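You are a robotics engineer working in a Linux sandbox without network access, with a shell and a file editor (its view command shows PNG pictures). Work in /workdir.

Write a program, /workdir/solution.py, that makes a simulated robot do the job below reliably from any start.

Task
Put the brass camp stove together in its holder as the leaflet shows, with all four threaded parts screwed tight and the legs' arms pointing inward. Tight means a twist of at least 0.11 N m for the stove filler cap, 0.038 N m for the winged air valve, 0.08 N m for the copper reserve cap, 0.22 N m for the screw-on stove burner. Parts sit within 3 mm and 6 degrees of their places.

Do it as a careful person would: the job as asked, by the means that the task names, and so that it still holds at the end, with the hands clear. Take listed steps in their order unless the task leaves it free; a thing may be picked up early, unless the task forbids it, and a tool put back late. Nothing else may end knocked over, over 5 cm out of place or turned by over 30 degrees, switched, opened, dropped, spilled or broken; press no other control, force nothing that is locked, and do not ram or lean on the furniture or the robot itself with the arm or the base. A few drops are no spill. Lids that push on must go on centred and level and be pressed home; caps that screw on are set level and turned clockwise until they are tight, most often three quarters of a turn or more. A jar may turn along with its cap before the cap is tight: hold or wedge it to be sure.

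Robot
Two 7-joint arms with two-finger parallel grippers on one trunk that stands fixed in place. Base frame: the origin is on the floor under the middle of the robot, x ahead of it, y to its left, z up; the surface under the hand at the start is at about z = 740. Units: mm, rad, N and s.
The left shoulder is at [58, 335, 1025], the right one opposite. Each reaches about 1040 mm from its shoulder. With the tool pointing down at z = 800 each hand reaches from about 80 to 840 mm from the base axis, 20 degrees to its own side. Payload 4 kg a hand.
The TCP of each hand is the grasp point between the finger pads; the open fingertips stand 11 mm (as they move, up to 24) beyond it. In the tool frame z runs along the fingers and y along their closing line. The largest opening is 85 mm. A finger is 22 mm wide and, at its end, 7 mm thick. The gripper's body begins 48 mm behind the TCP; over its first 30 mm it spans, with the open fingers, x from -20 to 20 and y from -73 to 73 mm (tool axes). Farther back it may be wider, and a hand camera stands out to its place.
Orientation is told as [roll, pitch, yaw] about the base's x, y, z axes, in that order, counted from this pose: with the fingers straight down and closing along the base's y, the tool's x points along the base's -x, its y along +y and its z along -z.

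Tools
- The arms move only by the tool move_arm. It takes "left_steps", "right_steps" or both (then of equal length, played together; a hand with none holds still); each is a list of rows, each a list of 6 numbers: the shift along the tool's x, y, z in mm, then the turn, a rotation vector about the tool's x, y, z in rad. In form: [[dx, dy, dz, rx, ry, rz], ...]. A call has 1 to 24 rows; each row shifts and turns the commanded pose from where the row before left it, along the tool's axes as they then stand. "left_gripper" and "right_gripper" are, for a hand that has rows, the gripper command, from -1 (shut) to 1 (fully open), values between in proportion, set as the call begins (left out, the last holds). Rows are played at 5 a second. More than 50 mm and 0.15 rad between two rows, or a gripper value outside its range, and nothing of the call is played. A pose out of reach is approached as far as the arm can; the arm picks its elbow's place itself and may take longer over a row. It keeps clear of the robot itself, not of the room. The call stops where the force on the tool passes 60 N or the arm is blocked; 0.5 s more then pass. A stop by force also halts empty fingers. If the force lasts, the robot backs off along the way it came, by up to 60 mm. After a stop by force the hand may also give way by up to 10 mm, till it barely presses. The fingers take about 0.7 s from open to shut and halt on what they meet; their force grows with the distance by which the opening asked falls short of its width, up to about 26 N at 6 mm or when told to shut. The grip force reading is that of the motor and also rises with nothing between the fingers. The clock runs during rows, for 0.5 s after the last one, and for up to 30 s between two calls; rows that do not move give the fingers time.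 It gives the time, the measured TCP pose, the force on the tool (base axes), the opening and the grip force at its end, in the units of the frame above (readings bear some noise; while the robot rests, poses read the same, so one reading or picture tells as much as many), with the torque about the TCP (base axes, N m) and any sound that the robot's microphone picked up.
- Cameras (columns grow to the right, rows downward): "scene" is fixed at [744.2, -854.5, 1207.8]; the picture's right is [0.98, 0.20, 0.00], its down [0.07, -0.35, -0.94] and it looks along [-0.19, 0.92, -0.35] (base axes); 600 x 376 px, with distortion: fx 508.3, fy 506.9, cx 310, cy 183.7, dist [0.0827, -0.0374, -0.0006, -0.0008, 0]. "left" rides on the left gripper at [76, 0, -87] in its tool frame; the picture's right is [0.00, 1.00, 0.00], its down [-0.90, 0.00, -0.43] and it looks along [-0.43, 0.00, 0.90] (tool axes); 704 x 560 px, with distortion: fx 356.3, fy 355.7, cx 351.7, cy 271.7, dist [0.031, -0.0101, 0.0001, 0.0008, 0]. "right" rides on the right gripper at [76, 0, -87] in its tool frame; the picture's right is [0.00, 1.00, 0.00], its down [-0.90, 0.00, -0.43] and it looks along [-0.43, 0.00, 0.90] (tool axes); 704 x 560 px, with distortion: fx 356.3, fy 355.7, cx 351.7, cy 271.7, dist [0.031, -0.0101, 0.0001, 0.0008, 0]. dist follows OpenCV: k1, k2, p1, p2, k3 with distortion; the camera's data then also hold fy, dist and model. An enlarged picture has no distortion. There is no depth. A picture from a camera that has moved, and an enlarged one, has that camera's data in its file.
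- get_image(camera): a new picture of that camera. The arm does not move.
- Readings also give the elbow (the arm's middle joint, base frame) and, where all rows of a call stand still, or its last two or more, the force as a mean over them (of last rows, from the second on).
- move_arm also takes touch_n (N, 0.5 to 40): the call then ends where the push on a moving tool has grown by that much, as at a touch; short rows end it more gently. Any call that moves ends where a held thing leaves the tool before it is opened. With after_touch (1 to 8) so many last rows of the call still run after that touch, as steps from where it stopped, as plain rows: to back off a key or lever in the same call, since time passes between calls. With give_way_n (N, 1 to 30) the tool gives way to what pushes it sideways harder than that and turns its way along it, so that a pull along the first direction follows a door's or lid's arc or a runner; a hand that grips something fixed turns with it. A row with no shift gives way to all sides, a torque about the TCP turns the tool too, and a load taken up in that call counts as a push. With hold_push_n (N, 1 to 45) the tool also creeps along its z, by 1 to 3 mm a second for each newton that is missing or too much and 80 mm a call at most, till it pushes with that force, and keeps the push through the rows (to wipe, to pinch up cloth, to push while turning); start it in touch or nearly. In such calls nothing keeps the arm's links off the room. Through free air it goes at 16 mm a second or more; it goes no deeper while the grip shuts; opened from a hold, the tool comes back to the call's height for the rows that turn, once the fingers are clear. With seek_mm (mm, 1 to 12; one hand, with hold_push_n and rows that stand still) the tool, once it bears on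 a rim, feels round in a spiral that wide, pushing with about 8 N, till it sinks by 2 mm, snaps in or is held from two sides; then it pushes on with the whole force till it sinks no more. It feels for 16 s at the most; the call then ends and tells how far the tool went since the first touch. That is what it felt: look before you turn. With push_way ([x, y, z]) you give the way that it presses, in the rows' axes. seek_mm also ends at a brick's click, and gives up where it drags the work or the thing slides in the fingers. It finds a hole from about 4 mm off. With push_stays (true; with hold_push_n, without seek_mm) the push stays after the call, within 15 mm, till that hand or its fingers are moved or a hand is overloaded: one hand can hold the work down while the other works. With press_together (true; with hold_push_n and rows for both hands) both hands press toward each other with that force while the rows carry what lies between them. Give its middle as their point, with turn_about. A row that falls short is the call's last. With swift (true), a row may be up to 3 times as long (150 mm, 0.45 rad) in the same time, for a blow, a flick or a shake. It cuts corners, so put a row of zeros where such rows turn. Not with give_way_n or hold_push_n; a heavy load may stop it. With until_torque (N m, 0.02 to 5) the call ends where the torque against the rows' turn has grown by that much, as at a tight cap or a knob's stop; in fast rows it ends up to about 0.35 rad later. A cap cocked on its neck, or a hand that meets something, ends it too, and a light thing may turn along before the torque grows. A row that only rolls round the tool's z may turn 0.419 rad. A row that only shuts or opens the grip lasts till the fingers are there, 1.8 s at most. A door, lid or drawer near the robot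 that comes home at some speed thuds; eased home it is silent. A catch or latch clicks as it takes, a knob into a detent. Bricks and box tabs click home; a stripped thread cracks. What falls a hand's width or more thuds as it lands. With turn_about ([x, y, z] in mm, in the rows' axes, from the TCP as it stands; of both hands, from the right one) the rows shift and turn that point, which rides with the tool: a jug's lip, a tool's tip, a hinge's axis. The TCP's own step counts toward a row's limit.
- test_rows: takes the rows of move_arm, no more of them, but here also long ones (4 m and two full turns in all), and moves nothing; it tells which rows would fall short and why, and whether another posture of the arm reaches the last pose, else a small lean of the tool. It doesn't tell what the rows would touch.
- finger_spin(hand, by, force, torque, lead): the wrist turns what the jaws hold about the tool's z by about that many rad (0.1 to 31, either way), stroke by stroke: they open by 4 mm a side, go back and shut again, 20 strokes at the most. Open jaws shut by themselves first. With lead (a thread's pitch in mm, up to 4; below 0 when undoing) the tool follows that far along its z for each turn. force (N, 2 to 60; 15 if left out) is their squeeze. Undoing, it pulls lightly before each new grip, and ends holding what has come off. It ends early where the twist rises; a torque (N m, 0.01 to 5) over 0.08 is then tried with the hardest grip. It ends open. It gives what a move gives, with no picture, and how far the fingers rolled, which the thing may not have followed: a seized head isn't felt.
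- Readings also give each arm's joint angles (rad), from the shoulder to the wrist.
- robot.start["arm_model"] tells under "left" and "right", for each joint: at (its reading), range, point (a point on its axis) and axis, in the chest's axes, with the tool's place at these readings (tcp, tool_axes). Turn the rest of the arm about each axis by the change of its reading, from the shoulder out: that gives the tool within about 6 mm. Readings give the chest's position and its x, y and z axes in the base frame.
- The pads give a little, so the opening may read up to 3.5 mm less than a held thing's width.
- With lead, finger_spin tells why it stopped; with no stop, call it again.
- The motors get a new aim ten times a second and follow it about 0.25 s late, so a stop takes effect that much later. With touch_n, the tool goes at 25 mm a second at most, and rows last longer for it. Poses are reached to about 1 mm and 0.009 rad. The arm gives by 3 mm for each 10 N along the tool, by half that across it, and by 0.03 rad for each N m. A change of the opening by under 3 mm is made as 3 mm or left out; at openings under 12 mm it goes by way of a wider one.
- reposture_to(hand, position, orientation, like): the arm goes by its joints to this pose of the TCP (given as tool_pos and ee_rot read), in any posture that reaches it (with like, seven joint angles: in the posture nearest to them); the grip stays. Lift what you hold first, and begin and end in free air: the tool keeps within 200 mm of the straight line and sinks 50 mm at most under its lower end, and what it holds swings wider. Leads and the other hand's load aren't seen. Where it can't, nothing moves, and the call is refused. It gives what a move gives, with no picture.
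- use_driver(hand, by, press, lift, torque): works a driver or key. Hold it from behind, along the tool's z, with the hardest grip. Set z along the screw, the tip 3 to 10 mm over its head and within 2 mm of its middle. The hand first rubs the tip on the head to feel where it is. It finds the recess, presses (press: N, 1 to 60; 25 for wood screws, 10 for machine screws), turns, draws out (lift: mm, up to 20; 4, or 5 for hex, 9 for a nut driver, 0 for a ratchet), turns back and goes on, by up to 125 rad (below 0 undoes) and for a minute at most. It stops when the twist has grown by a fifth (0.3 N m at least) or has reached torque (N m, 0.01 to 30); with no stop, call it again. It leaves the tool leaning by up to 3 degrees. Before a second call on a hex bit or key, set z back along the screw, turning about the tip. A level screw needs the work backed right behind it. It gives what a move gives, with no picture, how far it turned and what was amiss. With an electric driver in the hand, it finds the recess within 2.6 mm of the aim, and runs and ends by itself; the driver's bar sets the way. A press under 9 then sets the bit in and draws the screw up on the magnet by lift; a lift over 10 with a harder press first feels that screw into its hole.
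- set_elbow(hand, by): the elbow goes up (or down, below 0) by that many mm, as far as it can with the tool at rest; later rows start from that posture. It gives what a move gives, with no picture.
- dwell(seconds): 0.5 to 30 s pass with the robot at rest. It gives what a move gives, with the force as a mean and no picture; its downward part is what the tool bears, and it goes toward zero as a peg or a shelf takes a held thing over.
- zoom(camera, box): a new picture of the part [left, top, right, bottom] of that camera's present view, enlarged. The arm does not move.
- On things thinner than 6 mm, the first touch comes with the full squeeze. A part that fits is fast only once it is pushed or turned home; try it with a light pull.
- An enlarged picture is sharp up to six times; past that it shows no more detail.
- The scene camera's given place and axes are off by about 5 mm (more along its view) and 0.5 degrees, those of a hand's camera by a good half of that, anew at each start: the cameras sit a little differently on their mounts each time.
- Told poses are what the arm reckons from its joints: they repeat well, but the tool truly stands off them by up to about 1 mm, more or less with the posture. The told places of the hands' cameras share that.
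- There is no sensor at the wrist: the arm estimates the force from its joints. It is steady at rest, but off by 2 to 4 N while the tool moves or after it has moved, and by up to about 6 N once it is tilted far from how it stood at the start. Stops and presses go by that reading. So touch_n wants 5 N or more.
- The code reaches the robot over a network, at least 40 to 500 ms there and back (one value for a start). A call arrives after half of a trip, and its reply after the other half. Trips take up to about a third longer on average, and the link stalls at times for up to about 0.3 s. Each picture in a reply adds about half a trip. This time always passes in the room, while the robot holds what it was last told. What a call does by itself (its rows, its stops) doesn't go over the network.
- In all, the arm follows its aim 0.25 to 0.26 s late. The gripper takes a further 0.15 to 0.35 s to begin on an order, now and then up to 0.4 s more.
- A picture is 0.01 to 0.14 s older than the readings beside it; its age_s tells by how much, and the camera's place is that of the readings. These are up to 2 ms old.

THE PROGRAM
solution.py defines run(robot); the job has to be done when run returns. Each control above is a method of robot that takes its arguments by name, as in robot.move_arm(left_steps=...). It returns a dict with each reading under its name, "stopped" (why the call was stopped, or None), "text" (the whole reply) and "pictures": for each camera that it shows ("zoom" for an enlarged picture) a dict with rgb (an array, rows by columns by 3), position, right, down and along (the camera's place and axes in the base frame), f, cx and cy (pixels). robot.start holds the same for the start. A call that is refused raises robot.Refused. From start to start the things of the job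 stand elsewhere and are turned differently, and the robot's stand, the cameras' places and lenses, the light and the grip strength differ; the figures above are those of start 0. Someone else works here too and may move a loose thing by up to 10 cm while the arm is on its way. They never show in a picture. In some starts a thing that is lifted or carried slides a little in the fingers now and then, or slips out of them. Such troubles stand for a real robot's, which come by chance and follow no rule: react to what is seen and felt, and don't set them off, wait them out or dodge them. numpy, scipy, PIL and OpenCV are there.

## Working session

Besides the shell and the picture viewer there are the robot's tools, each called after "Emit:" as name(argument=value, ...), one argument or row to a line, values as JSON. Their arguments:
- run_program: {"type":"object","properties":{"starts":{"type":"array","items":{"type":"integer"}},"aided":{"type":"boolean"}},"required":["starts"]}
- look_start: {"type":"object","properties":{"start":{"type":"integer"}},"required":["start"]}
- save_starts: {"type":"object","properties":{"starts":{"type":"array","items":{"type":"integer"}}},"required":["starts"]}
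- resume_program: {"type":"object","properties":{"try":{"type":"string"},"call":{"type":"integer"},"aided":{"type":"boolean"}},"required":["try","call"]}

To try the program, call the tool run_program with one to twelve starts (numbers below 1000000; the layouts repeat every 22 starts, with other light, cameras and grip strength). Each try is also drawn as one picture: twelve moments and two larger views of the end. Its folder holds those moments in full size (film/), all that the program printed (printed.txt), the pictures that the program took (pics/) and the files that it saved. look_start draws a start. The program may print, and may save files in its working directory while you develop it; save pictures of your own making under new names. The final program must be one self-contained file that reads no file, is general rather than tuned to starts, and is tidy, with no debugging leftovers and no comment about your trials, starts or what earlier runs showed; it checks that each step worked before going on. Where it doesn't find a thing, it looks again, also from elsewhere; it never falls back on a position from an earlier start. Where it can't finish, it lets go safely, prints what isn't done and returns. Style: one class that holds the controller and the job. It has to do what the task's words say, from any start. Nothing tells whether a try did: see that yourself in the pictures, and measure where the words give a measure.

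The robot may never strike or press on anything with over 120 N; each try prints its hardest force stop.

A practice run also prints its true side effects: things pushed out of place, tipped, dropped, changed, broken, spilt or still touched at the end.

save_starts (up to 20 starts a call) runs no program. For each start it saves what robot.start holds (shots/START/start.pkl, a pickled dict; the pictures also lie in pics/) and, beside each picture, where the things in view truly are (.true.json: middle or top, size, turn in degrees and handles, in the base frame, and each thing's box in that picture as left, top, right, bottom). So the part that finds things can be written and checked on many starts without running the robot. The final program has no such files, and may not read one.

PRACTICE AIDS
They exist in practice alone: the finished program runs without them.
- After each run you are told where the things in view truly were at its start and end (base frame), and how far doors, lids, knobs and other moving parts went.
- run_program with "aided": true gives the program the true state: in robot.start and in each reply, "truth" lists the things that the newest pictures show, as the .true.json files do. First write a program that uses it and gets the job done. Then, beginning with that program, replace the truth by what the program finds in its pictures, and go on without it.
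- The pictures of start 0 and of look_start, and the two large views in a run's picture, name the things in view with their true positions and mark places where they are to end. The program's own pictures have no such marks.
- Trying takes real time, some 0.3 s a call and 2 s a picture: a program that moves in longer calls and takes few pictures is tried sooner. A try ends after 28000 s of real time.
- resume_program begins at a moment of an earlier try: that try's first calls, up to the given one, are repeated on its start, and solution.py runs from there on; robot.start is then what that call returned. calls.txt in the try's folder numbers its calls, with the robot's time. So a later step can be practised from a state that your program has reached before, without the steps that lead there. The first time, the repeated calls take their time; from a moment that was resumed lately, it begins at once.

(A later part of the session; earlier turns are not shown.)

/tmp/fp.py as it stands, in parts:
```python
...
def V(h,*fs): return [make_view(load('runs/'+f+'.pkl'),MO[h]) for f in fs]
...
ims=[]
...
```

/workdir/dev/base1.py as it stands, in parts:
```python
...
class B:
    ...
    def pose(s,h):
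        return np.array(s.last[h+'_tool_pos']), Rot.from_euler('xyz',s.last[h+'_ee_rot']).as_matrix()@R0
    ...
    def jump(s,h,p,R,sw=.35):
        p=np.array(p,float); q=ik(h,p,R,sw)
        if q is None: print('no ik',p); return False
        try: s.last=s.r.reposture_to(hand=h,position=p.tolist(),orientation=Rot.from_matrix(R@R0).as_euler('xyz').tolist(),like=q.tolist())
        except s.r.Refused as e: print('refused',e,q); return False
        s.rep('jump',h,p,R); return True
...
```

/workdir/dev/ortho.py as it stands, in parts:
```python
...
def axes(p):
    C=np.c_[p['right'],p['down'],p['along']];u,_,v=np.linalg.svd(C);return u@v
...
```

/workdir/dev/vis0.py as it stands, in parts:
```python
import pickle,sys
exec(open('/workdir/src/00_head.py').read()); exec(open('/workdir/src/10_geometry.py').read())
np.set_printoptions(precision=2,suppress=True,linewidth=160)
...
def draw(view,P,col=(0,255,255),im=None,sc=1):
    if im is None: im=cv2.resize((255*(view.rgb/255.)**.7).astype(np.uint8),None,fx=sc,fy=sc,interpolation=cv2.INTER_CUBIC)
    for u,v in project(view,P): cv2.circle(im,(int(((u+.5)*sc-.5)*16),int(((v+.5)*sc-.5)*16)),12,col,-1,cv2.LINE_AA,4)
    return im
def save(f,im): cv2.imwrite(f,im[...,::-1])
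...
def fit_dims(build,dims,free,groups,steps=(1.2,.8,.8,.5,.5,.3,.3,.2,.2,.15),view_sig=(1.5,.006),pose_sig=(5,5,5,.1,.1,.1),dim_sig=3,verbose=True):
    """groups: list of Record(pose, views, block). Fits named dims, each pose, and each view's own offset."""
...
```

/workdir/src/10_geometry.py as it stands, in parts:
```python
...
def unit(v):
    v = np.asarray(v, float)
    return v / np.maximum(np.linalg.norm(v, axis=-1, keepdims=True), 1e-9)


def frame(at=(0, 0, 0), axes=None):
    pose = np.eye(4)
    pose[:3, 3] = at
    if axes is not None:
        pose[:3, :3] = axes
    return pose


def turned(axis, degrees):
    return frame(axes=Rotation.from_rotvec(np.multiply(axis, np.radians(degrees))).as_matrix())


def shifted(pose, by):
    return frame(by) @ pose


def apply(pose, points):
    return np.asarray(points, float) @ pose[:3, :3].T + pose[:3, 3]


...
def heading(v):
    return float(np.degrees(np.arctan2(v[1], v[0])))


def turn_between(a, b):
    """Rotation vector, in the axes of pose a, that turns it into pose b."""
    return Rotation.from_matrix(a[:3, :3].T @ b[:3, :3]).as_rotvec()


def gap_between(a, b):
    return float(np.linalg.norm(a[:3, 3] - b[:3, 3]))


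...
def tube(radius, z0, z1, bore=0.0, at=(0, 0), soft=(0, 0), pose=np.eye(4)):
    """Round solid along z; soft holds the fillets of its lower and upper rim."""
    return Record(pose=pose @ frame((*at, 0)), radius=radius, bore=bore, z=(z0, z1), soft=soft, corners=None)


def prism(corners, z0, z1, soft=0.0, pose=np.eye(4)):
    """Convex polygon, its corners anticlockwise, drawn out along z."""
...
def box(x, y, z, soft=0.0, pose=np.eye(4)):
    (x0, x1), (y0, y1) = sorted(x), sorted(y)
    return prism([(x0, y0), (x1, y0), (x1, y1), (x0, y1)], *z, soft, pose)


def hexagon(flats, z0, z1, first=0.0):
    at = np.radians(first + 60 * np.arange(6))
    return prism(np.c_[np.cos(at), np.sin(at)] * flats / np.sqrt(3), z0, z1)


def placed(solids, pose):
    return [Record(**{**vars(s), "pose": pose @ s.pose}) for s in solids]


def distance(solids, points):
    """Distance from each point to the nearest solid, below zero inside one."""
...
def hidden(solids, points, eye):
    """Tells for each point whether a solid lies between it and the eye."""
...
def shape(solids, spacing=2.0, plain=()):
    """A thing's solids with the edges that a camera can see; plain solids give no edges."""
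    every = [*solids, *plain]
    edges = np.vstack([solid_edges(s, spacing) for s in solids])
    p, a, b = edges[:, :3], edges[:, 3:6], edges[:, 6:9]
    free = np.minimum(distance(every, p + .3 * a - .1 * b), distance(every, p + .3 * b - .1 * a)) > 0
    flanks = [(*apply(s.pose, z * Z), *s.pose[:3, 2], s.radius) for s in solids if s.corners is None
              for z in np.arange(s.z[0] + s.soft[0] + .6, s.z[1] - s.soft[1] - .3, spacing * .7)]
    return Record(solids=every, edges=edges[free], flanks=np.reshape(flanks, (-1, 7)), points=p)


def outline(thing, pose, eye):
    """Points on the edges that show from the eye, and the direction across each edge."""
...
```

View /tmp/a.png

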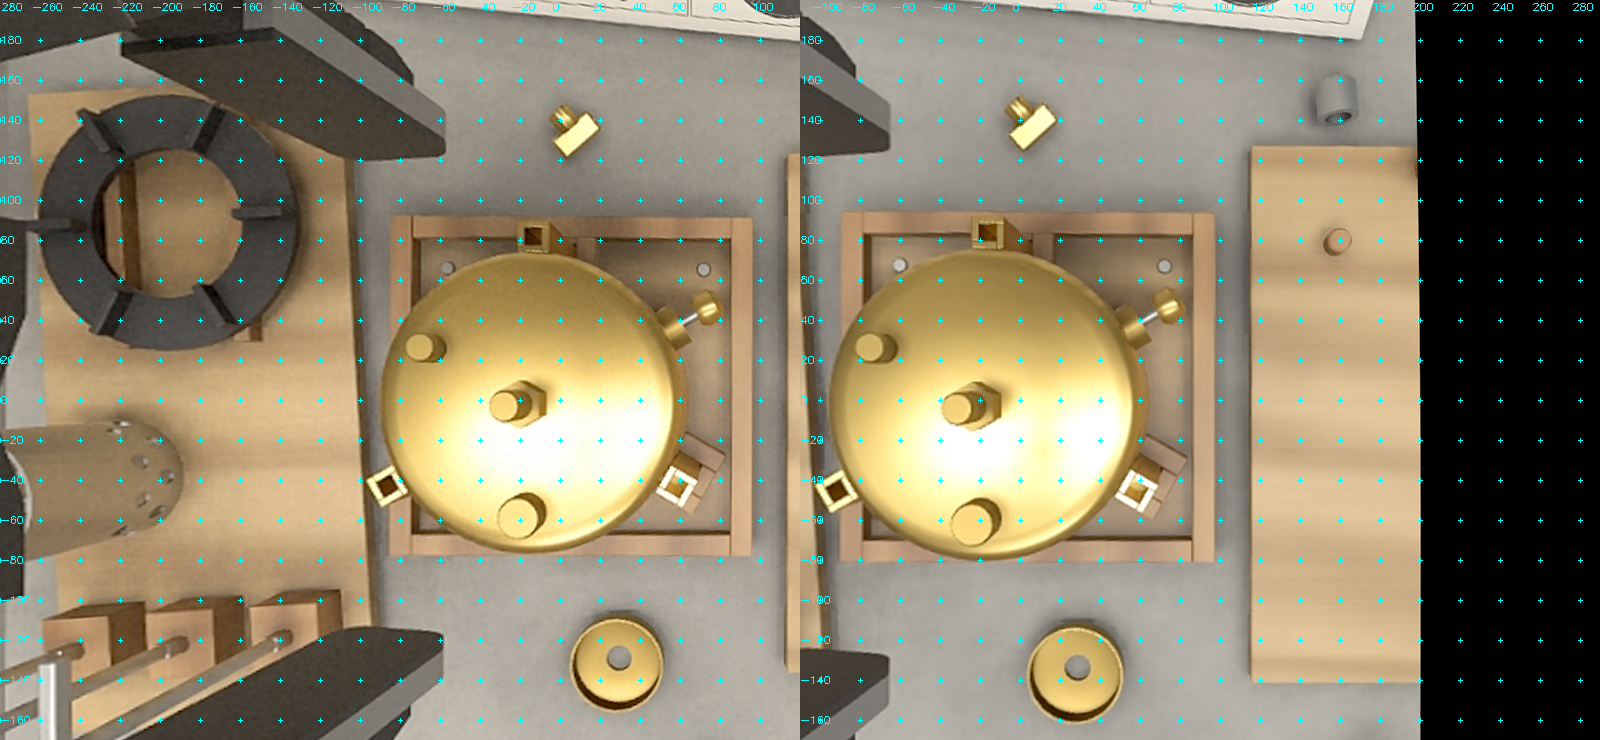

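```bash
cd /workdir; cat > /tmp/fs.py <<'EOF'
src=open('/tmp/fp.py').read().split("UPR=")[0]; exec(src)
src=None
UPR=(5,5,.01,.001,.001,.1)
def W(): return V('left',*[f'006_start0/left{i}w' for i in range(9)])+V('right',*[f'006_start0/right{i}w' for i in range(9)])
def go(name,b,d,fix,gs,show=0):
    print(name,end=' ')
    d=fit_dims(b,d,[k for k in d if k not in fix],gs,steps=(1.5,1.5,1,1,.8,.6,.6),view_sig=(.3,.001),dim_sig=3)
    for g in gs: print('   ',g.pose[:3,3],round(heading(g.pose[:3,0]),1))
    v=gs[0].views[show]; ims.append(draw(v,outline(b(d),gs[0].pose,v.pose[:3,3])[0]))
def holder(d):
    x0,x1,y0,y1,w,h=[d[k] for k in('x0','x1','y0','y1','w','h')]
    return shape([box((x0,x1),(y0,y0+w),(-9,h)),box((x0,x1),(y1-w,y1),(-9,h)),box((x0,x0+w),(y0+w,y1-w),(-9,h)),box((x1-w,x1),(y0+w,y1-w),(-9,h))],4,[tube(64,10,66),box((x0+w,x1-w),(y0+w,y1-w),(-9,0))])
go('holder',holder,dict(x0=-85,x1=96,y0=-77,y1=93,w=10,h=13),[],[Record(pose=frame((600.7,20.8,749))@turned(Z,-45.2),sig=(.01,.01,.01,.001,.001,.01),views=W())],5)
def fb(d):
    S=[box((-80,80),(-165,165),(0,12))]+[box((x-d['b'],x+d['b']),(d['by']-d['b'],d['by']+d['b']),(12,d['bh'])) for x in(-50,0,50)]
    S+=[box((s*d['p0'],s*d['p1']),(d['q0'],d['q1']),(12,22)) for s in(-1,1)]
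    return shape(S,3,[tube(63.4,22,26,bore=37,at=(0,90)),tube(29,12,82,at=(-41,-34))])
go('fb',fb,dict(b=14,by=-115,bh=32,p0=24,p1=34,q0=28,q1=152),[],[Record(pose=frame((467,150,740))@turned(Z,-41),sig=UPR,views=V('left',r5+'leg_top',r5+'ring_top',r5+'ring_a',r5+'ws_a')+W())],0) if (r5:='005_start0/') else 0
def bb(d): return shape([box((-75,75),(-135,135),(0,12)),tube(d['r'],12,23,at=(d['x'],d['y']))],3)
go('bb',bb,dict(r=5.5,x=-33,y=86),[],[Record(pose=frame((731,-118,740))@turned(Z,-45),sig=UPR,views=W())],16)
def lf(d): return shape([box((-210,210),(0,d['t']),(0,d['L']),pose=frame((0,d['y'],0))@turned(X,-d['lean']))],6)
go('lf',lf,dict(t=2,L=297,y=-96,lean=27),['t','y'],[Record(pose=frame((794,253,740))@turned(Z,-50),sig=UPR,views=V('left','004_start0/lf')+W())],0)
save('/tmp/a.png',cv2.resize(np.vstack([np.hstack(ims[:2]),np.hstack(ims[2:])]),None,fx=.9,fy=.9))
EOF
python3 /tmp/fs.py
```

```text
holder {'x0': -85.54, 'x1': 96.64, 'y0': -78.7, 'y1': 92.18, 'w': 10.34, 'h': 10.53} hit 0.97 res 0.127
    [600.7  20.8 749. ] -45.2
fb {'b': 15.87, 'by': -115.37, 'bh': 31.88, 'p0': 26.37, 'p1': 33.96, 'q0': 30.18, 'q1': 150.21} hit 0.83 res 0.202
    [466.68 150.71 739.99] -41.6
bb {'r': 5.65, 'x': -33.67, 'y': 84.92} hit 0.85 res 0.285
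    [ 730.97 -119.42  739.99] -45.0
lf {'L': 301.6, 'lean': 27.32} hit 0.77 res 0.203
    [797.25 253.17 740.  ] -50.7Traceback (most recent call last):
  File "/tmp/fs.py", line 23, in <module>
    save('/tmp/a.png',cv2.resize(np.vstack([np.hstack(ims[:2]),np.hstack(ims[2:])]),None,fx=.9,fy=.9))
                                            ~~~~~~~~~^^^^^^^^^
    return _nx.concatenate(arrs, 1, dtype=dtype, casting=casting)
           ~~~~~~~~~~~~~~~^^^^^^^^^^^^^^^^^^^^^^^^^^^^^^^^^^^^^^^
ValueError: all the input array dimensions except for the concatenation axis must match exactly, but along dimension 0, the array at index 0 has size 560 and the array at index 1 has size 563
```

View /tmp/a.png

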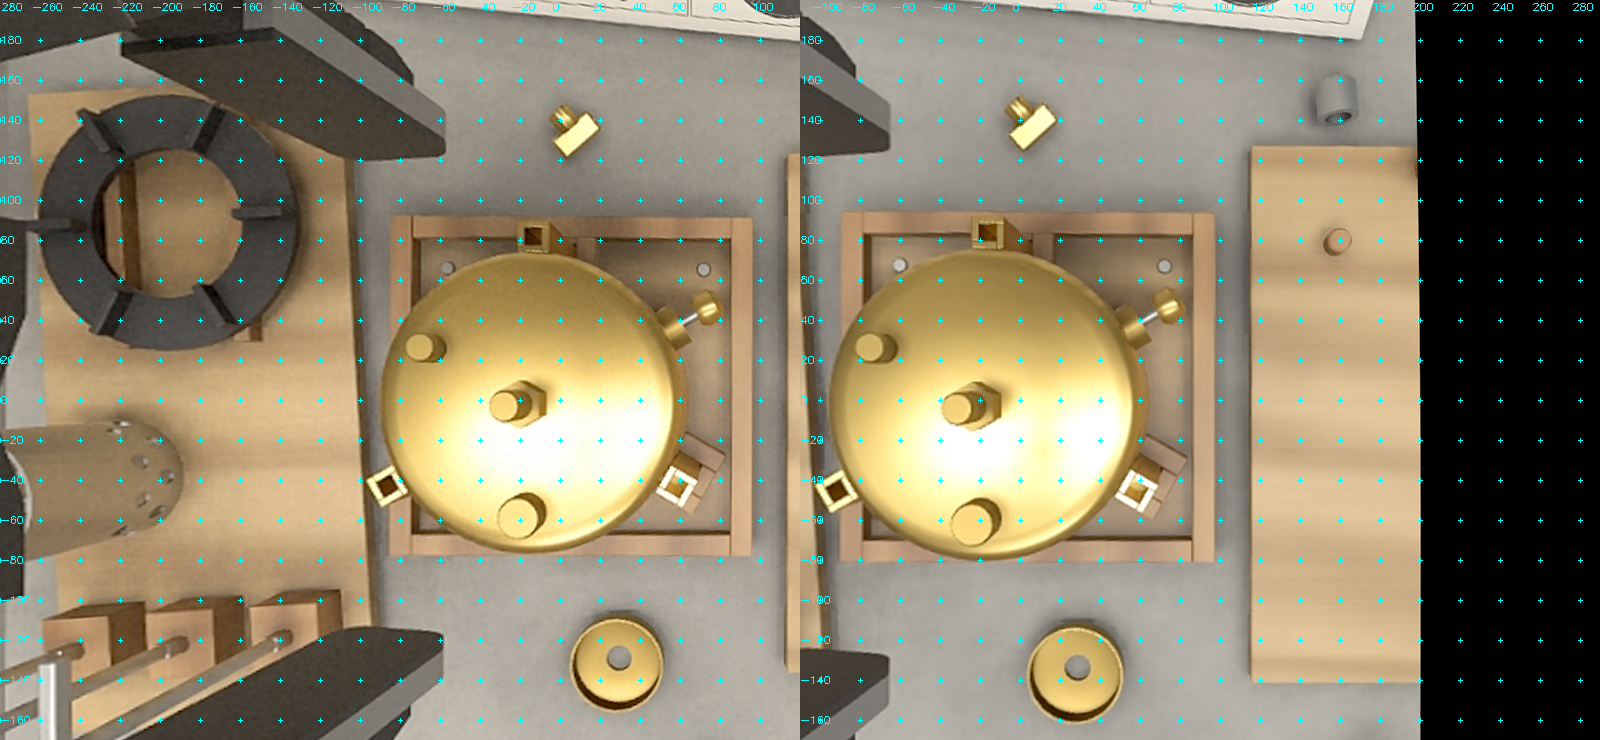

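```bash
cd /workdir; cat > src/20_things.py <<'EOF'


# ---------------------------------------------------------------- the stove kit

TABLE = 740.0
BODY_FOOT = TABLE + 9
SOCKETS = [turned(Z, at) @ frame((71, 0, 0)) for at in (90, 210, 330)]
FILLER_NECK, RESERVE_STUD = (0, -45), (-39, 22.5)
PUMP = turned(Z, 30) @ frame((0, 0, 45)) @ turned(Y, 90)
ANY_ROLL = range(0, 360, 15)

BODY = shape(
    [tube(64.1, 10, 66, soft=(2, 8)), hexagon(16.5, 66, 78.2, 30), tube(5.9, 78.2, 94, soft=(0, 1.2)),
     tube(8.4, 66, 76.9, at=FILLER_NECK, soft=(0, 1.2)), tube(5.9, 66, 77.3, at=RESERVE_STUD, soft=(0, 1.2))]
    + [box(x, y, (0, 58.3), pose=socket) for socket in SOCKETS for x, y in (
        ((-6.5, 6.5), (3.85, 6.5)), ((-6.5, 6.5), (-6.5, -3.85)),
        ((3.85, 6.5), (-3.85, 3.85)), ((-6.5, -3.85), (-3.85, 3.85)))],
    plain=[tube(9, 62, 93, pose=PUMP)] + [box((-6, 15), (-15, 15), (0, 11), pose=socket) for socket in SOCKETS])
HOLDER = shape(
    [box(x, y, (-9, 10.5)) for x, y in (((-85.5, 96.6), (-78.7, -68.4)), ((-85.5, 96.6), (81.9, 92.2)),
                                        ((-85.5, -75.2), (-68.4, 81.9)), ((86.3, 96.6), (-68.4, 81.9)))],
    6, plain=[box((-76, 87), (-69, 82), (-9, 0))])
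FRAME_BOARD = shape(
    [box((-80, 80), (-165, 165), (0, 12))] + [box((x - 16, x + 16), (-131, -99), (12, 32)) for x in (-50, 0, 50)],
    5, plain=[box((x - 4, x + 4), (30, 150), (12, 22)) for x in (-30, 30)])
BURNER_BOARD = shape([box((-75, 75), (-135, 135), (0, 12)), tube(5.7, 12, 23, at=(-33, 85))], 4)
LEAFLET_FACE = frame((0, -96, 0)) @ turned(X, -27)
LEAFLET = shape([box((-210, 210), (0, 1), (0, 299), pose=LEAFLET_FACE)], 12)


def hold(width, band, at=(0, 0), rolls=(0,), cover=5):
    """A place for the pads: they close on a line along the part's axis, over the heights in band."""
    return Record(width=width, band=band, cover=cover,
                  frames=[frame((*at, sum(band) / 2)) @ turned(Z, roll) for roll in rolls])


def cap(radius, height, bore, soft, extra=()):
    return shape([tube(radius, 0, height - 2.5, bore), tube(radius, height - 2.5, height, soft=(0, soft)), *extra], 1.2)


def kind(name, thing, colour, holds, seats, mouth, rests, rolls=ANY_ROLL, looks=(0,), drop=0.0, thread=None):
    """One sort of part.

    seats: where it ends, in the body's frame; mouth: the height at which it first meets its seat;
    rests: the (tilt, roll) in which it can lie on a flat top; rolls: turns about its axis that leave it
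    the same for the job; looks: turns about its axis that look different; drop: how far it may slide
    home by itself; thread: the twist to ask for, the pitch and the run-down after it is set on.
    """
    low, high = thing.points.min(0), thing.points.max(0)
    thing.middle = np.array([0, 0, (low[2] + high[2]) / 2])
    return Record(name=name, shape=thing, colour=colour, holds=holds, seats=seats, mouth=mouth, rests=rests,
                  rolls=list(rolls), looks=looks, drop=drop, thread=thread,
                  size=np.linalg.norm(thing.points - thing.middle, axis=1).max())


def thread(twist, pitch, run):
    return Record(twist=twist, pitch=pitch, run=run)


CAP_RESTS = [(0, 0), (90, 0), (180, 0)]
FILLER = kind("filler cap", cap(12.7, 14, 8.8, 1.5, [tube(2.95, 14, 21.8, soft=(0, 1.2))]), "brass",
              [hold(25.4, (1, 13))], [frame((*FILLER_NECK, 68))], 77, [(0, 0), (90, 0), (141, 0)],
              thread=thread(.25, 1.2, 3.7))
RESERVE = kind("reserve cap", cap(11.3, 17.6, 6.3, 1.2), "copper",
               [hold(22.6, (1, 16.5))], [frame((*RESERVE_STUD, 68))], 77.3, CAP_RESTS,
               thread=thread(.18, 1.2, 3.7))
VALVE = kind("air valve", shape([tube(6.3, 0, 10.5, 3.3), box((-12.3, 12.3), (-2, 2), (10, 21), 1)], .9), "brass",
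             [hold(24.6, (11, 20), rolls=(90,), cover=4)], [frame((*FILLER_NECK, 83))], 89.8, [(0, 0), (114, 90)],
             rolls=(0, 180), looks=(0, 45, 90, 135), thread=thread(.07, 1.0, 3))
CUP = kind("spirit cup", shape([tube(24, 0, 2.4, 6.7, soft=(1.5, 0)), tube(24, 2.4, 12, 22.5)], 1.6), "brass",
           [hold(48, (2.5, 12))], [frame((0, 0, 78.2))], 94, CAP_RESTS, drop=6)
BURNER = kind("burner", shape([hexagon(17.7, 0, 14.2), tube(18.9, 30.6, 35, soft=(1, 0)), tube(18.9, 35, 46.1, 17),
                               tube(6, 35, 54, soft=(0, 1.6))], 1.5, plain=[tube(7, 14.2, 30.6)]), "brass",
              [hold(37.8, (31.5, 46), cover=7)], [frame((0, 0, 82))], 94, [(0, 0), (71, 0), (149, 0)],
              looks=(0, 30), thread=thread(.35, 1.2, 4))
INNER = kind("inner flame cap", cap(10, 18, 6.6, 1.5), "steel",
             [hold(20, (0, 16.5), cover=4)], [frame((0, 0, 119))], 136, CAP_RESTS, drop=9)
OUTER = kind("outer flame cap", cap(15, 24, 11, 1.5), "black",
             [hold(30, (0, 22.5))], [frame((0, 0, 117))], 137, CAP_RESTS, drop=6)
WINDSHIELD = kind("windshield", shape([tube(29, 0, 70, 27.5)], 2.5), "steel",
                  [hold(58, (30, 70), cover=10)], [frame((0, 0, 66))], 141, CAP_RESTS)
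LEG = kind("leg", shape([box((-3.4, 3.4), (-3.4, 3.4), (0, 30), .5), tube(3.25, 30, 137, soft=(0, 2)),
                         box((0, 32.3), (-2.5, 2.5), (120.3, 126.3), 1)], 2), "steel",
           [hold(6.5, (100, 134), rolls=(0, 180), cover=15)],
           [socket @ frame((0, 0, 30)) @ turned(Z, 180) for socket in SOCKETS], 58.3, [(0, 0), (90, 90), (90, -90)],
           rolls=(0,), looks=range(0, 360, 30))
RING = kind("pot ring", shape([tube(63.3, 0, 4, 37)] + [box((38.5, 62.1), (-2.5, 2.5), (4, 12.7), .5, turned(Z, at))
                                                        for at in range(0, 360, 60)], 3), "black",
            [hold(28, (0, 4), at=(0, 49.3), rolls=(0, 180), cover=3.5)], [frame((0, 0, 156.3))], 167, [(0, 0)],
            rolls=range(0, 360, 60), looks=(0, 15, 30, 45))
ORDER = [FILLER, RESERVE, VALVE, CUP, BURNER, INNER, OUTER, WINDSHIELD, LEG, LEG, LEG, RING]
EOF
python3 - <<'EOF'
s=open('/workdir/src/10_geometry.py').read()
s=s.replace("return Record(solids=every, edges=edges[free], flanks=np.reshape(flanks, (-1, 7)), points=p)","return Record(solids=every, edges=edges[free], flanks=np.reshape(flanks, (-1, 7)), points=p, middle=p.mean(0))")
open('/workdir/src/10_geometry.py','w').write(s)
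EOF
cat > src/30_arm.py <<'EOF'


# ---------------------------------------------------------------- the arms and hands

SIDES = {"left": 1, "right": -1}
UPPER_ARM, FOREARM, WRIST_TO_TCP = 420.8, 314.3, 309.5
POINTING_DOWN = frame(axes=np.diag([-1.0, 1, -1]))
CAMERA = frame((76, 0, -87), np.array([[0, -.9026, -.4305], [1, 0, 0], [0, -.4305, .9026]]))
FULL_OPENING = 85.3
ELBOW_SWING = .3
PAD_LENGTH = 37.5


def shoulder(hand):
    return np.array([60, 330 * SIDES[hand], 1024.7])


def attitude(yaw, pitch=0.0, at=(0, 0, 0)):
    return frame(at) @ turned(Z, yaw) @ turned(Y, pitch) @ POINTING_DOWN


def fingertip(opening):
    """How far the fingertips stand beyond the TCP; the fingers swing on links."""
    return -32.6 + np.sqrt(57.15 ** 2 - (opening / 2 - 5.1) ** 2)


def zyz(axes):
    return (np.arctan2(axes[..., 1, 2], axes[..., 0, 2]), np.arccos(np.clip(axes[..., 2, 2], -1, 1)),
            np.arctan2(axes[..., 2, 1], -axes[..., 2, 0]))


def posture(hand, poses, swing=ELBOW_SWING):
    """The arm for a stack of tool poses, with its elbow up and swung outward."""
    side, root = SIDES[hand], shoulder(hand)
    wrist = poses[:, :3, 3] - WRIST_TO_TCP * poses[:, :3, 2]
    span = np.linalg.norm(wrist - root, axis=1, keepdims=True)
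    out = unit(wrist - root)
    up = unit(Z - out * out[:, 2:])
    up = up * np.cos(swing) + np.cross(up, out) * side * np.sin(swing)
    bend = np.clip((UPPER_ARM ** 2 + span ** 2 - FOREARM ** 2) / (2 * UPPER_ARM * span), -1, 1)
    upper = bend * out + np.sqrt(1 - bend ** 2) * up
    elbow = root + UPPER_ARM * upper
    lower, hinge = unit(wrist - elbow), np.cross(up, out)
    forearm = np.stack([np.cross(hinge, lower), hinge, lower], -1)
    a1, a2, a3 = zyz(np.stack([np.cross(hinge, upper), hinge, upper], -1))
    a4 = np.arccos(np.clip((upper * lower).sum(1), -1, 1))
    a5, a6, a7 = zyz(forearm.transpose(0, 2, 1) @ poses[:, :3, :3] * [-1, -1, 1])
    span = span[:, 0]
    slack = np.min([(731 - span) / 100, (span - 270) / 100, 2.9 - abs(a5), a6 - .2, 1.97 - a6, 2.92 - abs(a7),
                    (wrist[:, 0] + 60) / 100, (wrist[:, 1] * side + 330) / 100], axis=0)
    return Record(joints=np.c_[-side * a1, a2, side * a3, a4, side * a5, a6, side * a7], slack=slack,
                  wrist=wrist, elbow=elbow, forearm=forearm, wrist_angles=np.c_[a5, a6, a7])


def sweep(hand, start, goal, by_joints=False):
    """Tool poses from start to goal, near enough to each other to be rows of a move."""
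    turn = turn_between(start, goal)
    count = max(1, int(np.ceil(max(gap_between(start, goal) / 22, np.linalg.norm(turn) / .065))))
    if by_joints:
        ends = posture(hand, np.array([start, goal]))
        count = max(count, int(np.abs(np.diff(ends.wrist_angles, axis=0)).sum() / .065))
    share = np.linspace(0, 1, count + 1)[:, None]
    poses = np.tile(np.eye(4), (count + 1, 1, 1))
    poses[:, :3, 3] = start[:3, 3] + share * (goal[:3, 3] - start[:3, 3])
    poses[:, :3, :3] = start[:3, :3] @ Rotation.from_rotvec(share * turn).as_matrix()
    if by_joints:
        wrists = poses.copy()
        wrists[:, :3, :3] = 0
        wrists[:, :3, 3] = ends.wrist[0] + share * (ends.wrist[1] - ends.wrist[0])
        angles = ends.wrist_angles[0] + share * (ends.wrist_angles[1] - ends.wrist_angles[0])
        poses[:, :3, :3] = posture(hand, wrists).forearm @ Rotation.from_euler("ZYZ", angles).as_matrix() * [-1, -1, 1]
    return poses


def hand_solids(opening):
    """What of the hand its own camera sees, in the tool frame."""
    half, tip = opening / 2, fingertip(opening)
    solids = [box((-16, 16), (-40, 40), (-100, -51))]
    for side in (1, -1):
        links = [(half + 1, tip - 37), (6, -81), (62, -90), (half + 33, tip - 46), (half + 14, tip - 37)]
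        solids += [box((-11.4, 11.4), (side * (half + .3), side * (half + 7.5)), (tip - PAD_LENGTH, tip + .6)),
                   box((-8, 8), (side * (half + 6), side * (half + 14)), (tip - PAD_LENGTH, tip - 5)),
                   prism(links, -20, 20, pose=frame(axes=np.c_[side * Y, Z, side * X]))]
    return solids


def hand_balls(opening):
    """Rows of centre and radius that fill the hand and wrist, in the tool frame."""
    half, tip = opening / 2, fingertip(opening)

    def grid(xs, ys, zs, radius):
        return [(x, y, z, radius) for x in xs for y in ys for z in zs]

    balls = grid([0], [0], range(-135, -330, -30), 50) + grid([0], (-20, 0, 20), (-75, -100), 25)
    balls += grid((55, 82), [0], [-102], 25) + grid([-42], (-10, 10), (-92, -110), 22)
    balls += grid([60], (-34, -12, 12, 34), [-153], 27)
    for side in (1, -1):
        balls += grid(np.linspace(-11, 11, 5), side * (half + np.array([0, 7])), tip - np.array([0, 4, 9, 15]), 0)
        balls += grid((-7.5, 0, 7.5), [side * (half + 3.5)], tip - np.arange(19, 38, 5), 3.5)
        balls += grid((-4, 4), [side * (half + 9.5)], tip - np.arange(10, 38, 6), 4)
        for a, b in (((half + 9, tip - 45), (13, -81)), ((half + 25, tip - 50), (60, -82))):
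            balls += [(x, side * y, z, 10) for x in (-11, 0, 11) for y, z in np.linspace(a, b, 5)]
    return np.array(balls)


def clearance(hand, poses, balls, solids, limit=25.0):
    """For each tool pose, the least room between the arm with its balls and the table or the solids."""
    arm = posture(hand, poses)
    forearm = arm.wrist[:, None] + np.linspace(.12, 1, 8)[:, None] * (arm.elbow - arm.wrist)[:, None]
    centres = np.concatenate([balls[:, :3] @ poses[:, :3, :3].transpose(0, 2, 1) + poses[:, None, :3, 3], forearm], 1)
    radii = np.r_[balls[:, 3], np.linspace(60, 95, 8)]
    room = np.minimum(centres[..., 2] - radii - TABLE, limit)
    low, high = centres.min(0) - radii[:, None] - limit, centres.max(0) + radii[:, None] + limit
    for s in solids:
        middle = apply(s.pose, Z * sum(s.z) / 2)
        extent = np.abs(s.pose[:3, 2]) * (s.z[1] - s.z[0]) / 2 + s.radius * np.linalg.norm(s.pose[:3, :2], axis=1)
        near = ((low < middle + extent) & (high > middle - extent)).all(1)
        if near.any():
            room[:, near] = np.minimum(room[:, near], distance([s], centres[:, near]) - radii[near])
    return room.min(1)
EOF
cat > src/40_vision.py <<'EOF'


# ---------------------------------------------------------------- finding shapes in pictures

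def make_view(picture, hand=None, opening=FULL_OPENING):
    u, _, v = np.linalg.svd(np.c_[picture["right"], picture["down"], picture["along"]])
    told = frame(picture["position"], u @ v)
    levels = [cv2.GaussianBlur(np.log(picture["rgb"].astype(np.float32) + 20), (0, 0), .6)]
    for _ in range(4):
        levels.append(cv2.pyrDown(levels[-1]))
    tool = told @ np.linalg.inv(CAMERA)
    return Record(hand=hand, told=told, pose=told, tool=tool, levels=levels, maps={}, white=np.zeros(3),
                  screen=placed(hand_solids(opening), tool) if hand else [],
                  f=np.array([picture["f"], picture.get("fy", picture["f"])]),
                  centre=np.array([picture["cx"], picture["cy"]]), bend=picture.get("dist", (0, 0))[:2],
                  size=np.array(picture["rgb"].shape[1::-1]))


def project(view, points):
    p = (points - view.pose[:3, 3]) @ view.pose[:3, :3]
    flat = p[..., :2] / np.maximum(p[..., 2:], 1)
    r2 = np.minimum((flat * flat).sum(-1, keepdims=True), 2)
    return flat * (1 + view.bend[0] * r2 + view.bend[1] * r2 * r2) * view.f + view.centre


def shows(view, points, others=()):
    """Tells for each point whether it lies in the picture with nothing before it."""
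    uv = project(view, points)
    seen = ((uv > 3) & (uv < view.size - 4)).all(1)
    if seen.any():
        seen[seen] = ~hidden([*view.screen, *others], points[seen], view.pose[:3, 3])
    return seen


def pixel_size(view, point):
    return max((point - view.pose[:3, 3]) @ view.pose[:3, 2], 50) / view.f[0]


def level_for(view, point, millimetres):
    return int(np.clip(np.log2(millimetres / pixel_size(view, point)) + .3, 0, 4))


def sample(image, uv):
    grid = uv.reshape(-1, uv.shape[-2], 2).astype(np.float32)
    values = cv2.remap(image, grid, None, cv2.INTER_LINEAR, borderMode=cv2.BORDER_REPLICATE)
    return values.reshape(*uv.shape[:-1], -1)


def in_the_way(view, point, size, solids):
    """Those solids that stand near the line of sight to a thing of this size."""
    line = point + np.linspace(0, 1, 16)[:, None] * unit(view.pose[:3, 3] - point) * 240
    return [s for s in solids if distance([s], line).min() < size + 10]


def visible_outline(thing, pose, view, others):
    points, across = outline(thing, pose, view.pose[:3, 3])
    seen = shows(view, points + unit(view.pose[:3, 3] - points) * 2.5, others) if len(points) else []
    return points[seen], across[seen]


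def edges_near(view, points, across, step):
    """Offsets and strengths of the picture's edges on short lines across the given edge points."""
    middle = points.mean(0)
    step = max(step, .75 * pixel_size(view, middle))
    level = level_for(view, middle, step)
    along = np.cross(unit(view.pose[:3, 3] - points), across)
    k = np.arange(-9, 10)
    uv = project(view, points)
    du, dv = (project(view, points + way * step) - uv for way in (across, along))
    grid = uv[:, None, None] + k[:, None, None] * du[:, None, None] + np.arange(-2, 3)[:, None] * dv[:, None, None]
    values = sample(view.levels[level], grid.reshape(len(points), -1, 2) / 2 ** level)
    values = values.reshape(len(points), len(k), 5, 3).mean(2)
    slope = np.linalg.norm(values[:, 2:] - values[:, :-2], axis=-1)
    a, b, c = slope[:, 1:-3], slope[:, 2:-2], slope[:, 3:-1]
    rise = np.maximum(b - np.minimum(slope[:, :-4], slope[:, 4:]), 0) * ((b >= a) & (b > c))
    offsets = (k[3:-3] + np.clip(.5 * (a - c) / np.minimum(a - 2 * b + c, -1e-6), -.5, .5)) * step
    return offsets, rise ** 2 / (rise ** 2 + .06 ** 2), step


def fit(thing, pose, views, freedom, steps, others=(), axes=np.eye(3)):
    """Moves a shape until its edges lie on those in the pictures.

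    freedom is how far it may be off: three shifts (mm) and three turns (degrees), in the given axes.
    The result tells the share of its edges that were found, and their surplus over those that were not.
    """
    stiff = (np.array(freedom, float) * np.repeat([1, np.pi / 180], 3) + 1e-5) ** -2
    size = np.linalg.norm(thing.points - thing.middle, axis=1).max()
    blocks = [in_the_way(view, apply(pose, thing.middle), size, others) for view in views]
    moved = np.zeros(6)
    for step in steps:
        middle = apply(pose, thing.middle)
        rows = []
        for view, block in zip(views, blocks):
            points, across = visible_outline(thing, pose, view, block)
            if len(points) > 5:
                offsets, strengths, used = edges_near(view, points, across, step)
                rows.append(np.c_[across @ axes, np.cross(points - middle, across) @ axes,
                                  np.full(len(points), used), offsets, strengths])
        if not rows:
            return Record(pose=pose, share=0.0, surplus=0.0, count=0)
        rates, used, offsets, strengths = np.split(np.vstack(rows), [6, 7, 20], axis=1)
        change = np.zeros(6)
        for width in (2.4, 1.8, 1.4, 1.1, 1.0):
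            pull = strengths * np.exp(-.5 * ((offsets - (rates @ change)[:, None]) / (width * used)) ** 2)
            total = pull.sum(1)
            weight = total / (total + .15) / (4 * used[:, 0] ** 2)
            aim = (pull * offsets).sum(1) / (total + 1e-9)
            change = np.linalg.solve(rates.T @ (rates * weight[:, None]) + np.diag(stiff),
                                     rates.T @ (weight * aim) - stiff * moved)
        moved += change
        turn = Rotation.from_rotvec(axes @ change[3:]).as_matrix()
        pose = frame(middle + axes @ change[:3], turn) @ frame(-middle) @ pose
    found = pull.max(1)
    return Record(pose=pose, share=float(found.mean()), surplus=float((found - .4).sum()), count=len(found))


def edge_maps(view, level):
    """For eight directions, how much each pixel looks like an edge across that direction."""
    if level not in view.maps:
        gx, gy = (cv2.Sobel(view.levels[level], -1, *order) / 4 for order in ((1, 0), (0, 1)))
        xx, xy, yy = (gx * gx).sum(2), (gx * gy).sum(2), (gy * gy).sum(2)
        power = xx + yy + 1e-9
        maps = [((xx * c * c + 2 * xy * c * s + yy * s * s) / power) ** 4 * power / (power + .12 ** 2)
                for c, s in ((np.cos(at), np.sin(at)) for at in np.arange(8) * np.pi / 8)]
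        view.maps[level] = np.pad(255 * np.array(maps), ((0, 0), (1, 1), (1, 1)), constant_values=50).astype(np.uint8)
    return view.maps[level]


def search(thing, poses, shifts, views, grain, others=(), keep=4):
    """Tries each pose with each shift and gives the best few; grain is the spacing of the shifts."""
    middle = apply(poses[0], thing.middle) + shifts.mean(0)
    size = np.linalg.norm(thing.points - thing.middle, axis=1).max()
    blocks = [in_the_way(view, middle, size, others) for view in views]
    ranked = []
    for pose in poses:
        total, weight = np.zeros(len(shifts)), .3
        for view, block in zip(views, blocks):
            points, across = outline(thing, pose, view.pose[:3, 3])
            every = max(1, len(points) // 70)
            points, across = points[::every], across[::every]
            seen = shows(view, points + unit(view.pose[:3, 3] - points) * (2.5 + 2 * grain), block)
            if seen.sum() < 6:
                continue
            points, across = points[seen], across[seen]
            level = level_for(view, middle, grain * .7)
            maps = edge_maps(view, level)
            way = project(view, points + across) - project(view, points)
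            bins = np.round(np.arctan2(way[:, 1], way[:, 0]) * 8 / np.pi).astype(int) % 8
            uv = np.clip(project(view, points + shifts[:, None]) / 2 ** level + 1.5, 0,
                         np.array(maps.shape[:0:-1]) - 1).astype(int)
            total += maps[bins, uv[..., 1], uv[..., 0]].sum(1) / 255 / len(seen)
            weight += seen.mean()
        ranked.append((total.max() / weight, shifted(pose, shifts[total.argmax()])))
    ranked.sort(key=lambda entry: -entry[0])
    return [Record(pose=pose, share=share) for share, pose in ranked[:keep]]


def lattice(xs, ys, zs=(0,)):
    return np.array(list(itertools.product(xs, ys, zs)), float)


def spread(reach, step):
    return np.arange(-round(reach / step), round(reach / step) + 1) * step


def colours(view, points, millimetres):
    """Log colours at the points, with the camera's cast taken out."""
    level = level_for(view, points.mean(0), millimetres)
    uv = project(view, points) / 2 ** level
    rows = np.resize(uv, (-(-len(uv) // 500), 500, 2))
    return sample(view.levels[level], rows).reshape(-1, 3)[:len(uv)] - view.white


def white_of(view):
    """The cast of a picture, taken from its greyer half."""
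    pixels = view.levels[2].reshape(-1, 3)
    pixels = pixels[(pixels.mean(1) > 4.3) & (pixels.max(1) < 5.5)]
    tint = pixels - pixels.mean(1, keepdims=True)
    strength = np.linalg.norm(tint, axis=1)
    return np.median(tint[strength <= np.percentile(strength, 50)], axis=0)


def likeness(colour, logs):
    """How well log colours suit a material, from 0 to 1."""
    def above(value, limit, soft):
        return 1 / (1 + np.exp(np.clip((limit - value) / soft, -30, 30)))

    red, yellow, light = logs[:, 0] - logs[:, 1], logs[:, 1] - logs[:, 2], logs.mean(1)
    if colour == "brass":
        return above(yellow, .45, .04) * above(yellow - 1.5 * red, .1, .04)
    if colour == "copper":
        return above(red, .42, .04)
    if colour == "black":
        return above(-light, -4.35, .08) * above(-red - yellow, -.35, .05)
    return above(-red - yellow, -.6, .08) * above(light, 3.9, .1)
EOF
cat > dev/lib.py <<'EOF'
import glob,pickle,json,sys,time
for _f in sorted(glob.glob('/workdir/src/[0-8]*.py')): exec(compile(open(_f).read(),_f,'exec'))
np.set_printoptions(precision=2,suppress=True,linewidth=170)
def load(f): return pickle.load(open(f,'rb'))
def rgb_of(view): return (255*np.clip((np.exp(view.levels[0])-20)/255,0,1)**.7).astype(np.uint8)
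def draw(view,P,col=(0,255,255),im=None):
    if im is None: im=rgb_of(view).copy()
    for u,v in project(view,P):
        if abs(u)<3000 and abs(v)<3000: cv2.circle(im,(int(u*16),int(v*16)),12,col,-1,cv2.LINE_AA,4)
    return im
def save(f,im): cv2.imwrite(f,im[...,::-1])
def tile(ims,cols,w):
    h=int(w*.8); ims=[cv2.resize(i,(w,h),interpolation=cv2.INTER_AREA) for i in ims]; ims+=[0*ims[0]]*(-len(ims)%cols)
    return np.vstack([np.hstack(ims[i:i+cols]) for i in range(0,len(ims),cols)])
def truths(s):
    T=[]
    for c in ['scene','left','right']:
        for t in json.load(open(f'/workdir/shots/{s}/pics/000_{c}.true.json'))['things']:
            if not any(t['name']==u['name'] and t['centre']==u['centre'] for u in T): T.append(t)
    return T
EOF
cat > /tmp/t1.py <<'EOF'
exec(open('/workdir/dev/lib.py').read())
for s in list(range(20))+[22,23,24,25,44,45]:
    st=load(f'shots/{s}/start.pkl'); T={t['name']:t for t in truths(s)}
    views=[make_view(p,None if c=='scene' else c) for c,p in st['pictures'].items()]
    for v in views: v.white=white_of(v)
    t0=time.time()
    xs,ys=np.arange(200,1000,5.),np.arange(-500,500,5.); G=lattice(xs,ys,[BODY_FOOT+55]); num=0;den=.5
    for v in views:
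        seen=shows(v,G); num=num+seen*likeness('brass',colours(v,G,4)); den=den+seen
    m=ndimage.uniform_filter((num/den).reshape(len(xs),-1),18); c=G[m.argmax()]; c[2]=BODY_FOOT
    B=T['brass stove body']; tb=frame(B['centre'])@turned(Z,B['yaw'])@frame((-6.1,-6.75,-47))
    both=shape([s_ for s_ in BODY.solids[:17]]+HOLDER.solids[:4],4)
    r=search(both,[frame(c)@turned(Z,a) for a in range(0,360,6)],lattice(spread(30,3),spread(30,3)),views,4,keep=4)
    print(s,c[:2]-tb[:2,3],round(m.max(),2),[(round(x.share,2),(x.pose[:2,3]-tb[:2,3]).round().tolist(),round(heading(x.pose[:3,0])-B['yaw'])) for x in r[:3]],[v.white.round(2).tolist() for v in views][:2],round(time.time()-t0,1))
EOF
python3 /tmp/t1.py
```

```text
0 [  4.09 -11.54] 0.68 [(np.float64(0.46), [-2.0, 0.0], 3), (np.float64(0.43), [-5.0, -3.0], -3), (np.float64(0.39), [-2.0, 0.0], 9)] [[0.05000000074505806, 0.009999999776482582, -0.05999999865889549], [0.03999999910593033, 0.009999999776482582, -0.05999999865889549]] 1.1
1 [14.09 -1.54] 0.71 [(np.float64(0.46), [-1.0, 4.0], -3), (np.float64(0.42), [-1.0, 1.0], 3), (np.float64(0.38), [-4.0, 4.0], -9)] [[0.009999999776482582, -0.0, -0.009999999776482582], [0.029999999329447746, -0.0, -0.029999999329447746]] 1.2
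2 [14.09 -5.54] 0.55 [(np.float64(0.43), [2.0, 6.0], 3), (np.float64(0.41), [11.0, 0.0], 87), (np.float64(0.41), [-1.0, 12.0], -3)] [[0.07999999821186066, 0.009999999776482582, -0.09000000357627869], [0.03999999910593033, 0.019999999552965164, -0.07000000029802322]] 1.3
3 [14.09  8.46] 0.68 [(np.float64(0.43), [-4.0, -1.0], -3), (np.float64(0.43), [-1.0, -1.0], 3), (np.float64(0.4), [14.0, 2.0], 177)] [[0.029999999329447746, 0.019999999552965164, -0.05000000074505806], [0.05000000074505806, 0.019999999552965164, -0.07000000029802322]] 1.3
4 [ 13.09 -11.54] 0.58 [(np.float64(0.47), [4.0, 3.0], -3), (np.float64(0.46), [-2.0, 0.0], 3), (np.float64(0.41), [4.0, 0.0], 9)] [[0.05999999865889549, 0.009999999776482582, -0.07000000029802322], [0.019999999552965164, 0.019999999552965164, -0.03999999910593033]] 1.3
5 [ -5.25 -20.1 ] 0.67 [(np.float64(0.41), [1.0, -2.0], 0), (np.float64(0.37), [4.0, 1.0], 6), (np.float64(0.37), [1.0, -2.0], -6)] [[0.029999999329447746, 0.009999999776482582, -0.03999999910593033], [0.029999999329447746, 0.0, -0.03999999910593033]] 1.4
6 [4.09 2.46] 0.67 [(np.float64(0.39), [1.0, 5.0], 3), (np.float64(0.39), [4.0, 2.0], -3), (np.float64(0.34), [-5.0, 2.0], -9)] [[0.019999999552965164, 0.019999999552965164, -0.03999999910593033], [0.029999999329447746, 0.019999999552965164, -0.05000000074505806]] 1.3
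7 [8.09 3.46] 0.69 [(np.float64(0.47), [-1.0, -6.0], 3), (np.float64(0.46), [-4.0, -3.0], -3), (np.float64(0.4), [-1.0, -6.0], -9)] [[0.05999999865889549, 0.009999999776482582, -0.07999999821186066], [0.07999999821186066, 0.019999999552965164, -0.10000000149011612]] 1.3
8 [4.09 7.46] 0.68 [(np.float64(0.43), [1.0, -2.0], -3), (np.float64(0.42), [4.0, 1.0], 3), (np.float64(0.37), [4.0, 1.0], 93)] [[0.05000000074505806, 0.0, -0.05999999865889549], [0.03999999910593033, 0.009999999776482582, -0.05000000074505806]] 1.2
9 [ 8.09 12.46] 0.64 [(np.float64(0.41), [2.0, 0.0], -3), (np.float64(0.4), [-1.0, 0.0], 3), (np.float64(0.37), [17.0, 3.0], 177)] [[0.029999999329447746, 0.019999999552965164, -0.05000000074505806], [0.0, 0.019999999552965164, -0.019999999552965164]] 1.1
10 [14.09 -1.54] 0.68 [(np.float64(0.48), [-1.0, -2.0], -3), (np.float64(0.46), [-1.0, 1.0], 3), (np.float64(0.4), [-1.0, -2.0], -9)] [[0.05999999865889549, 0.019999999552965164, -0.07999999821186066], [0.029999999329447746, 0.029999999329447746, -0.05999999865889549]] 1.2
11 [ 13.09 -10.54] 0.69 [(np.float64(0.47), [1.0, 13.0], -3), (np.float64(0.46), [-2.0, 10.0], 3), (np.float64(0.42), [1.0, 13.0], 177)] [[0.07999999821186066, 0.009999999776482582, -0.09000000357627869], [0.07999999821186066, 0.009999999776482582, -0.09000000357627869]] 1.2
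12 [14.09  8.46] 0.64 [(np.float64(0.37), [-1.0, -4.0], 3), (np.float64(0.36), [20.0, -4.0], 183), (np.float64(0.36), [-4.0, -1.0], -3)] [[0.07999999821186066, 0.009999999776482582, -0.09000000357627869], [0.05000000074505806, -0.0, -0.05000000074505806]] 1.3
13 [9.09 3.46] 0.75 [(np.float64(0.47), [-6.0, -3.0], -3), (np.float64(0.45), [0.0, 0.0], 3), (np.float64(0.39), [12.0, 0.0], 177)] [[0.019999999552965164, 0.009999999776482582, -0.029999999329447746], [0.019999999552965164, 0.009999999776482582, -0.029999999329447746]] 1.3
14 [  9.09 -15.54] 0.64 [(np.float64(0.47), [0.0, -4.0], -3), (np.float64(0.45), [0.0, -4.0], 3), (np.float64(0.39), [6.0, -4.0], 177)] [[0.029999999329447746, 0.009999999776482582, -0.03999999910593033], [0.019999999552965164, 0.009999999776482582, -0.019999999552965164]] 1.3
15 [-20.91 -26.54] 0.4 [(np.float64(0.39), [-6.0, 0.0], 3), (np.float64(0.37), [-6.0, -3.0], -3), (np.float64(0.36), [0.0, 0.0], -87)] [[0.05999999865889549, 0.009999999776482582, -0.07000000029802322], [0.0, 0.009999999776482582, -0.009999999776482582]] 1.3
16 [ 9.09 -1.54] 0.72 [(np.float64(0.45), [0.0, 1.0], 3), (np.float64(0.42), [0.0, -2.0], -3), (np.float64(0.4), [3.0, 1.0], 87)] [[0.03999999910593033, 0.009999999776482582, -0.05000000074505806], [0.05000000074505806, 0.009999999776482582, -0.05999999865889549]] 1.3
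17 [-0.25 14.9 ] 0.68 [(np.float64(0.46), [-3.0, -0.0], 0), (np.float64(0.37), [-0.0, -0.0], -6), (np.float64(0.37), [3.0, -6.0], 6)] [[0.009999999776482582, 0.009999999776482582, -0.019999999552965164], [0.009999999776482582, 0.009999999776482582, -0.019999999552965164]] 1.3
18 [  9.09 -17.54] 0.7 [(np.float64(0.46), [-3.0, -3.0], 3), (np.float64(0.45), [-3.0, -3.0], -3), (np.float64(0.4), [12.0, 6.0], 177)] [[0.05000000074505806, 0.029999999329447746, -0.07999999821186066], [0.10000000149011612, 0.009999999776482582, -0.10999999940395355]] 1.3
19 [14.09 -1.54] 0.72 [(np.float64(0.41), [-1.0, -2.0], 3), (np.float64(0.4), [5.0, 7.0], -3), (np.float64(0.36), [2.0, 4.0], 9)] [[0.019999999552965164, 0.019999999552965164, -0.03999999910593033], [0.09000000357627869, 0.0, -0.09000000357627869]] 1.3
22 [-20.91  18.46] 0.53 [(np.float64(0.45), [0.0, -3.0], 3), (np.float64(0.42), [3.0, -3.0], -3), (np.float64(0.38), [-6.0, 0.0], -9)] [[0.03999999910593033, 0.019999999552965164, -0.05000000074505806], [0.05999999865889549, 0.019999999552965164, -0.07000000029802322]] 1.3
23 [9.09 8.46] 0.71 [(np.float64(0.44), [0.0, 2.0], 3), (np.float64(0.42), [0.0, -1.0], -3), (np.float64(0.38), [12.0, 2.0], 183)] [[0.07000000029802322, 0.009999999776482582, -0.07999999821186066], [0.019999999552965164, 0.019999999552965164, -0.03999999910593033]] 1.3
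24 [  9.09 -15.54] 0.55 [(np.float64(0.4), [0.0, -1.0], 3), (np.float64(0.38), [0.0, -1.0], -3), (np.float64(0.34), [9.0, 5.0], 177)] [[0.019999999552965164, 0.019999999552965164, -0.03999999910593033], [0.019999999552965164, 0.019999999552965164, -0.03999999910593033]] 1.3
25 [14.09 -1.54] 0.72 [(np.float64(0.45), [-4.0, -5.0], 3), (np.float64(0.45), [-1.0, -5.0], -3), (np.float64(0.41), [11.0, 4.0], 177)] [[0.05000000074505806, 0.019999999552965164, -0.07000000029802322], [0.07999999821186066, 0.019999999552965164, -0.10000000149011612]] 1.3
44 [14.09 -1.54] 0.72 [(np.float64(0.45), [2.0, 4.0], 3), (np.float64(0.41), [-1.0, 1.0], -3), (np.float64(0.38), [-1.0, -2.0], -9)] [[0.05999999865889549, 0.009999999776482582, -0.05999999865889549], [0.03999999910593033, 0.0, -0.03999999910593033]] 1.3
45 [14.09  3.46] 0.63 [(np.float64(0.44), [2.0, -3.0], -3), (np.float64(0.42), [2.0, -6.0], 3), (np.float64(0.4), [17.0, 0.0], 177)] [[0.019999999552965164, 0.009999999776482582, -0.029999999329447746], [0.009999999776482582, 0.009999999776482582, -0.019999999552965164]] 1.3
```

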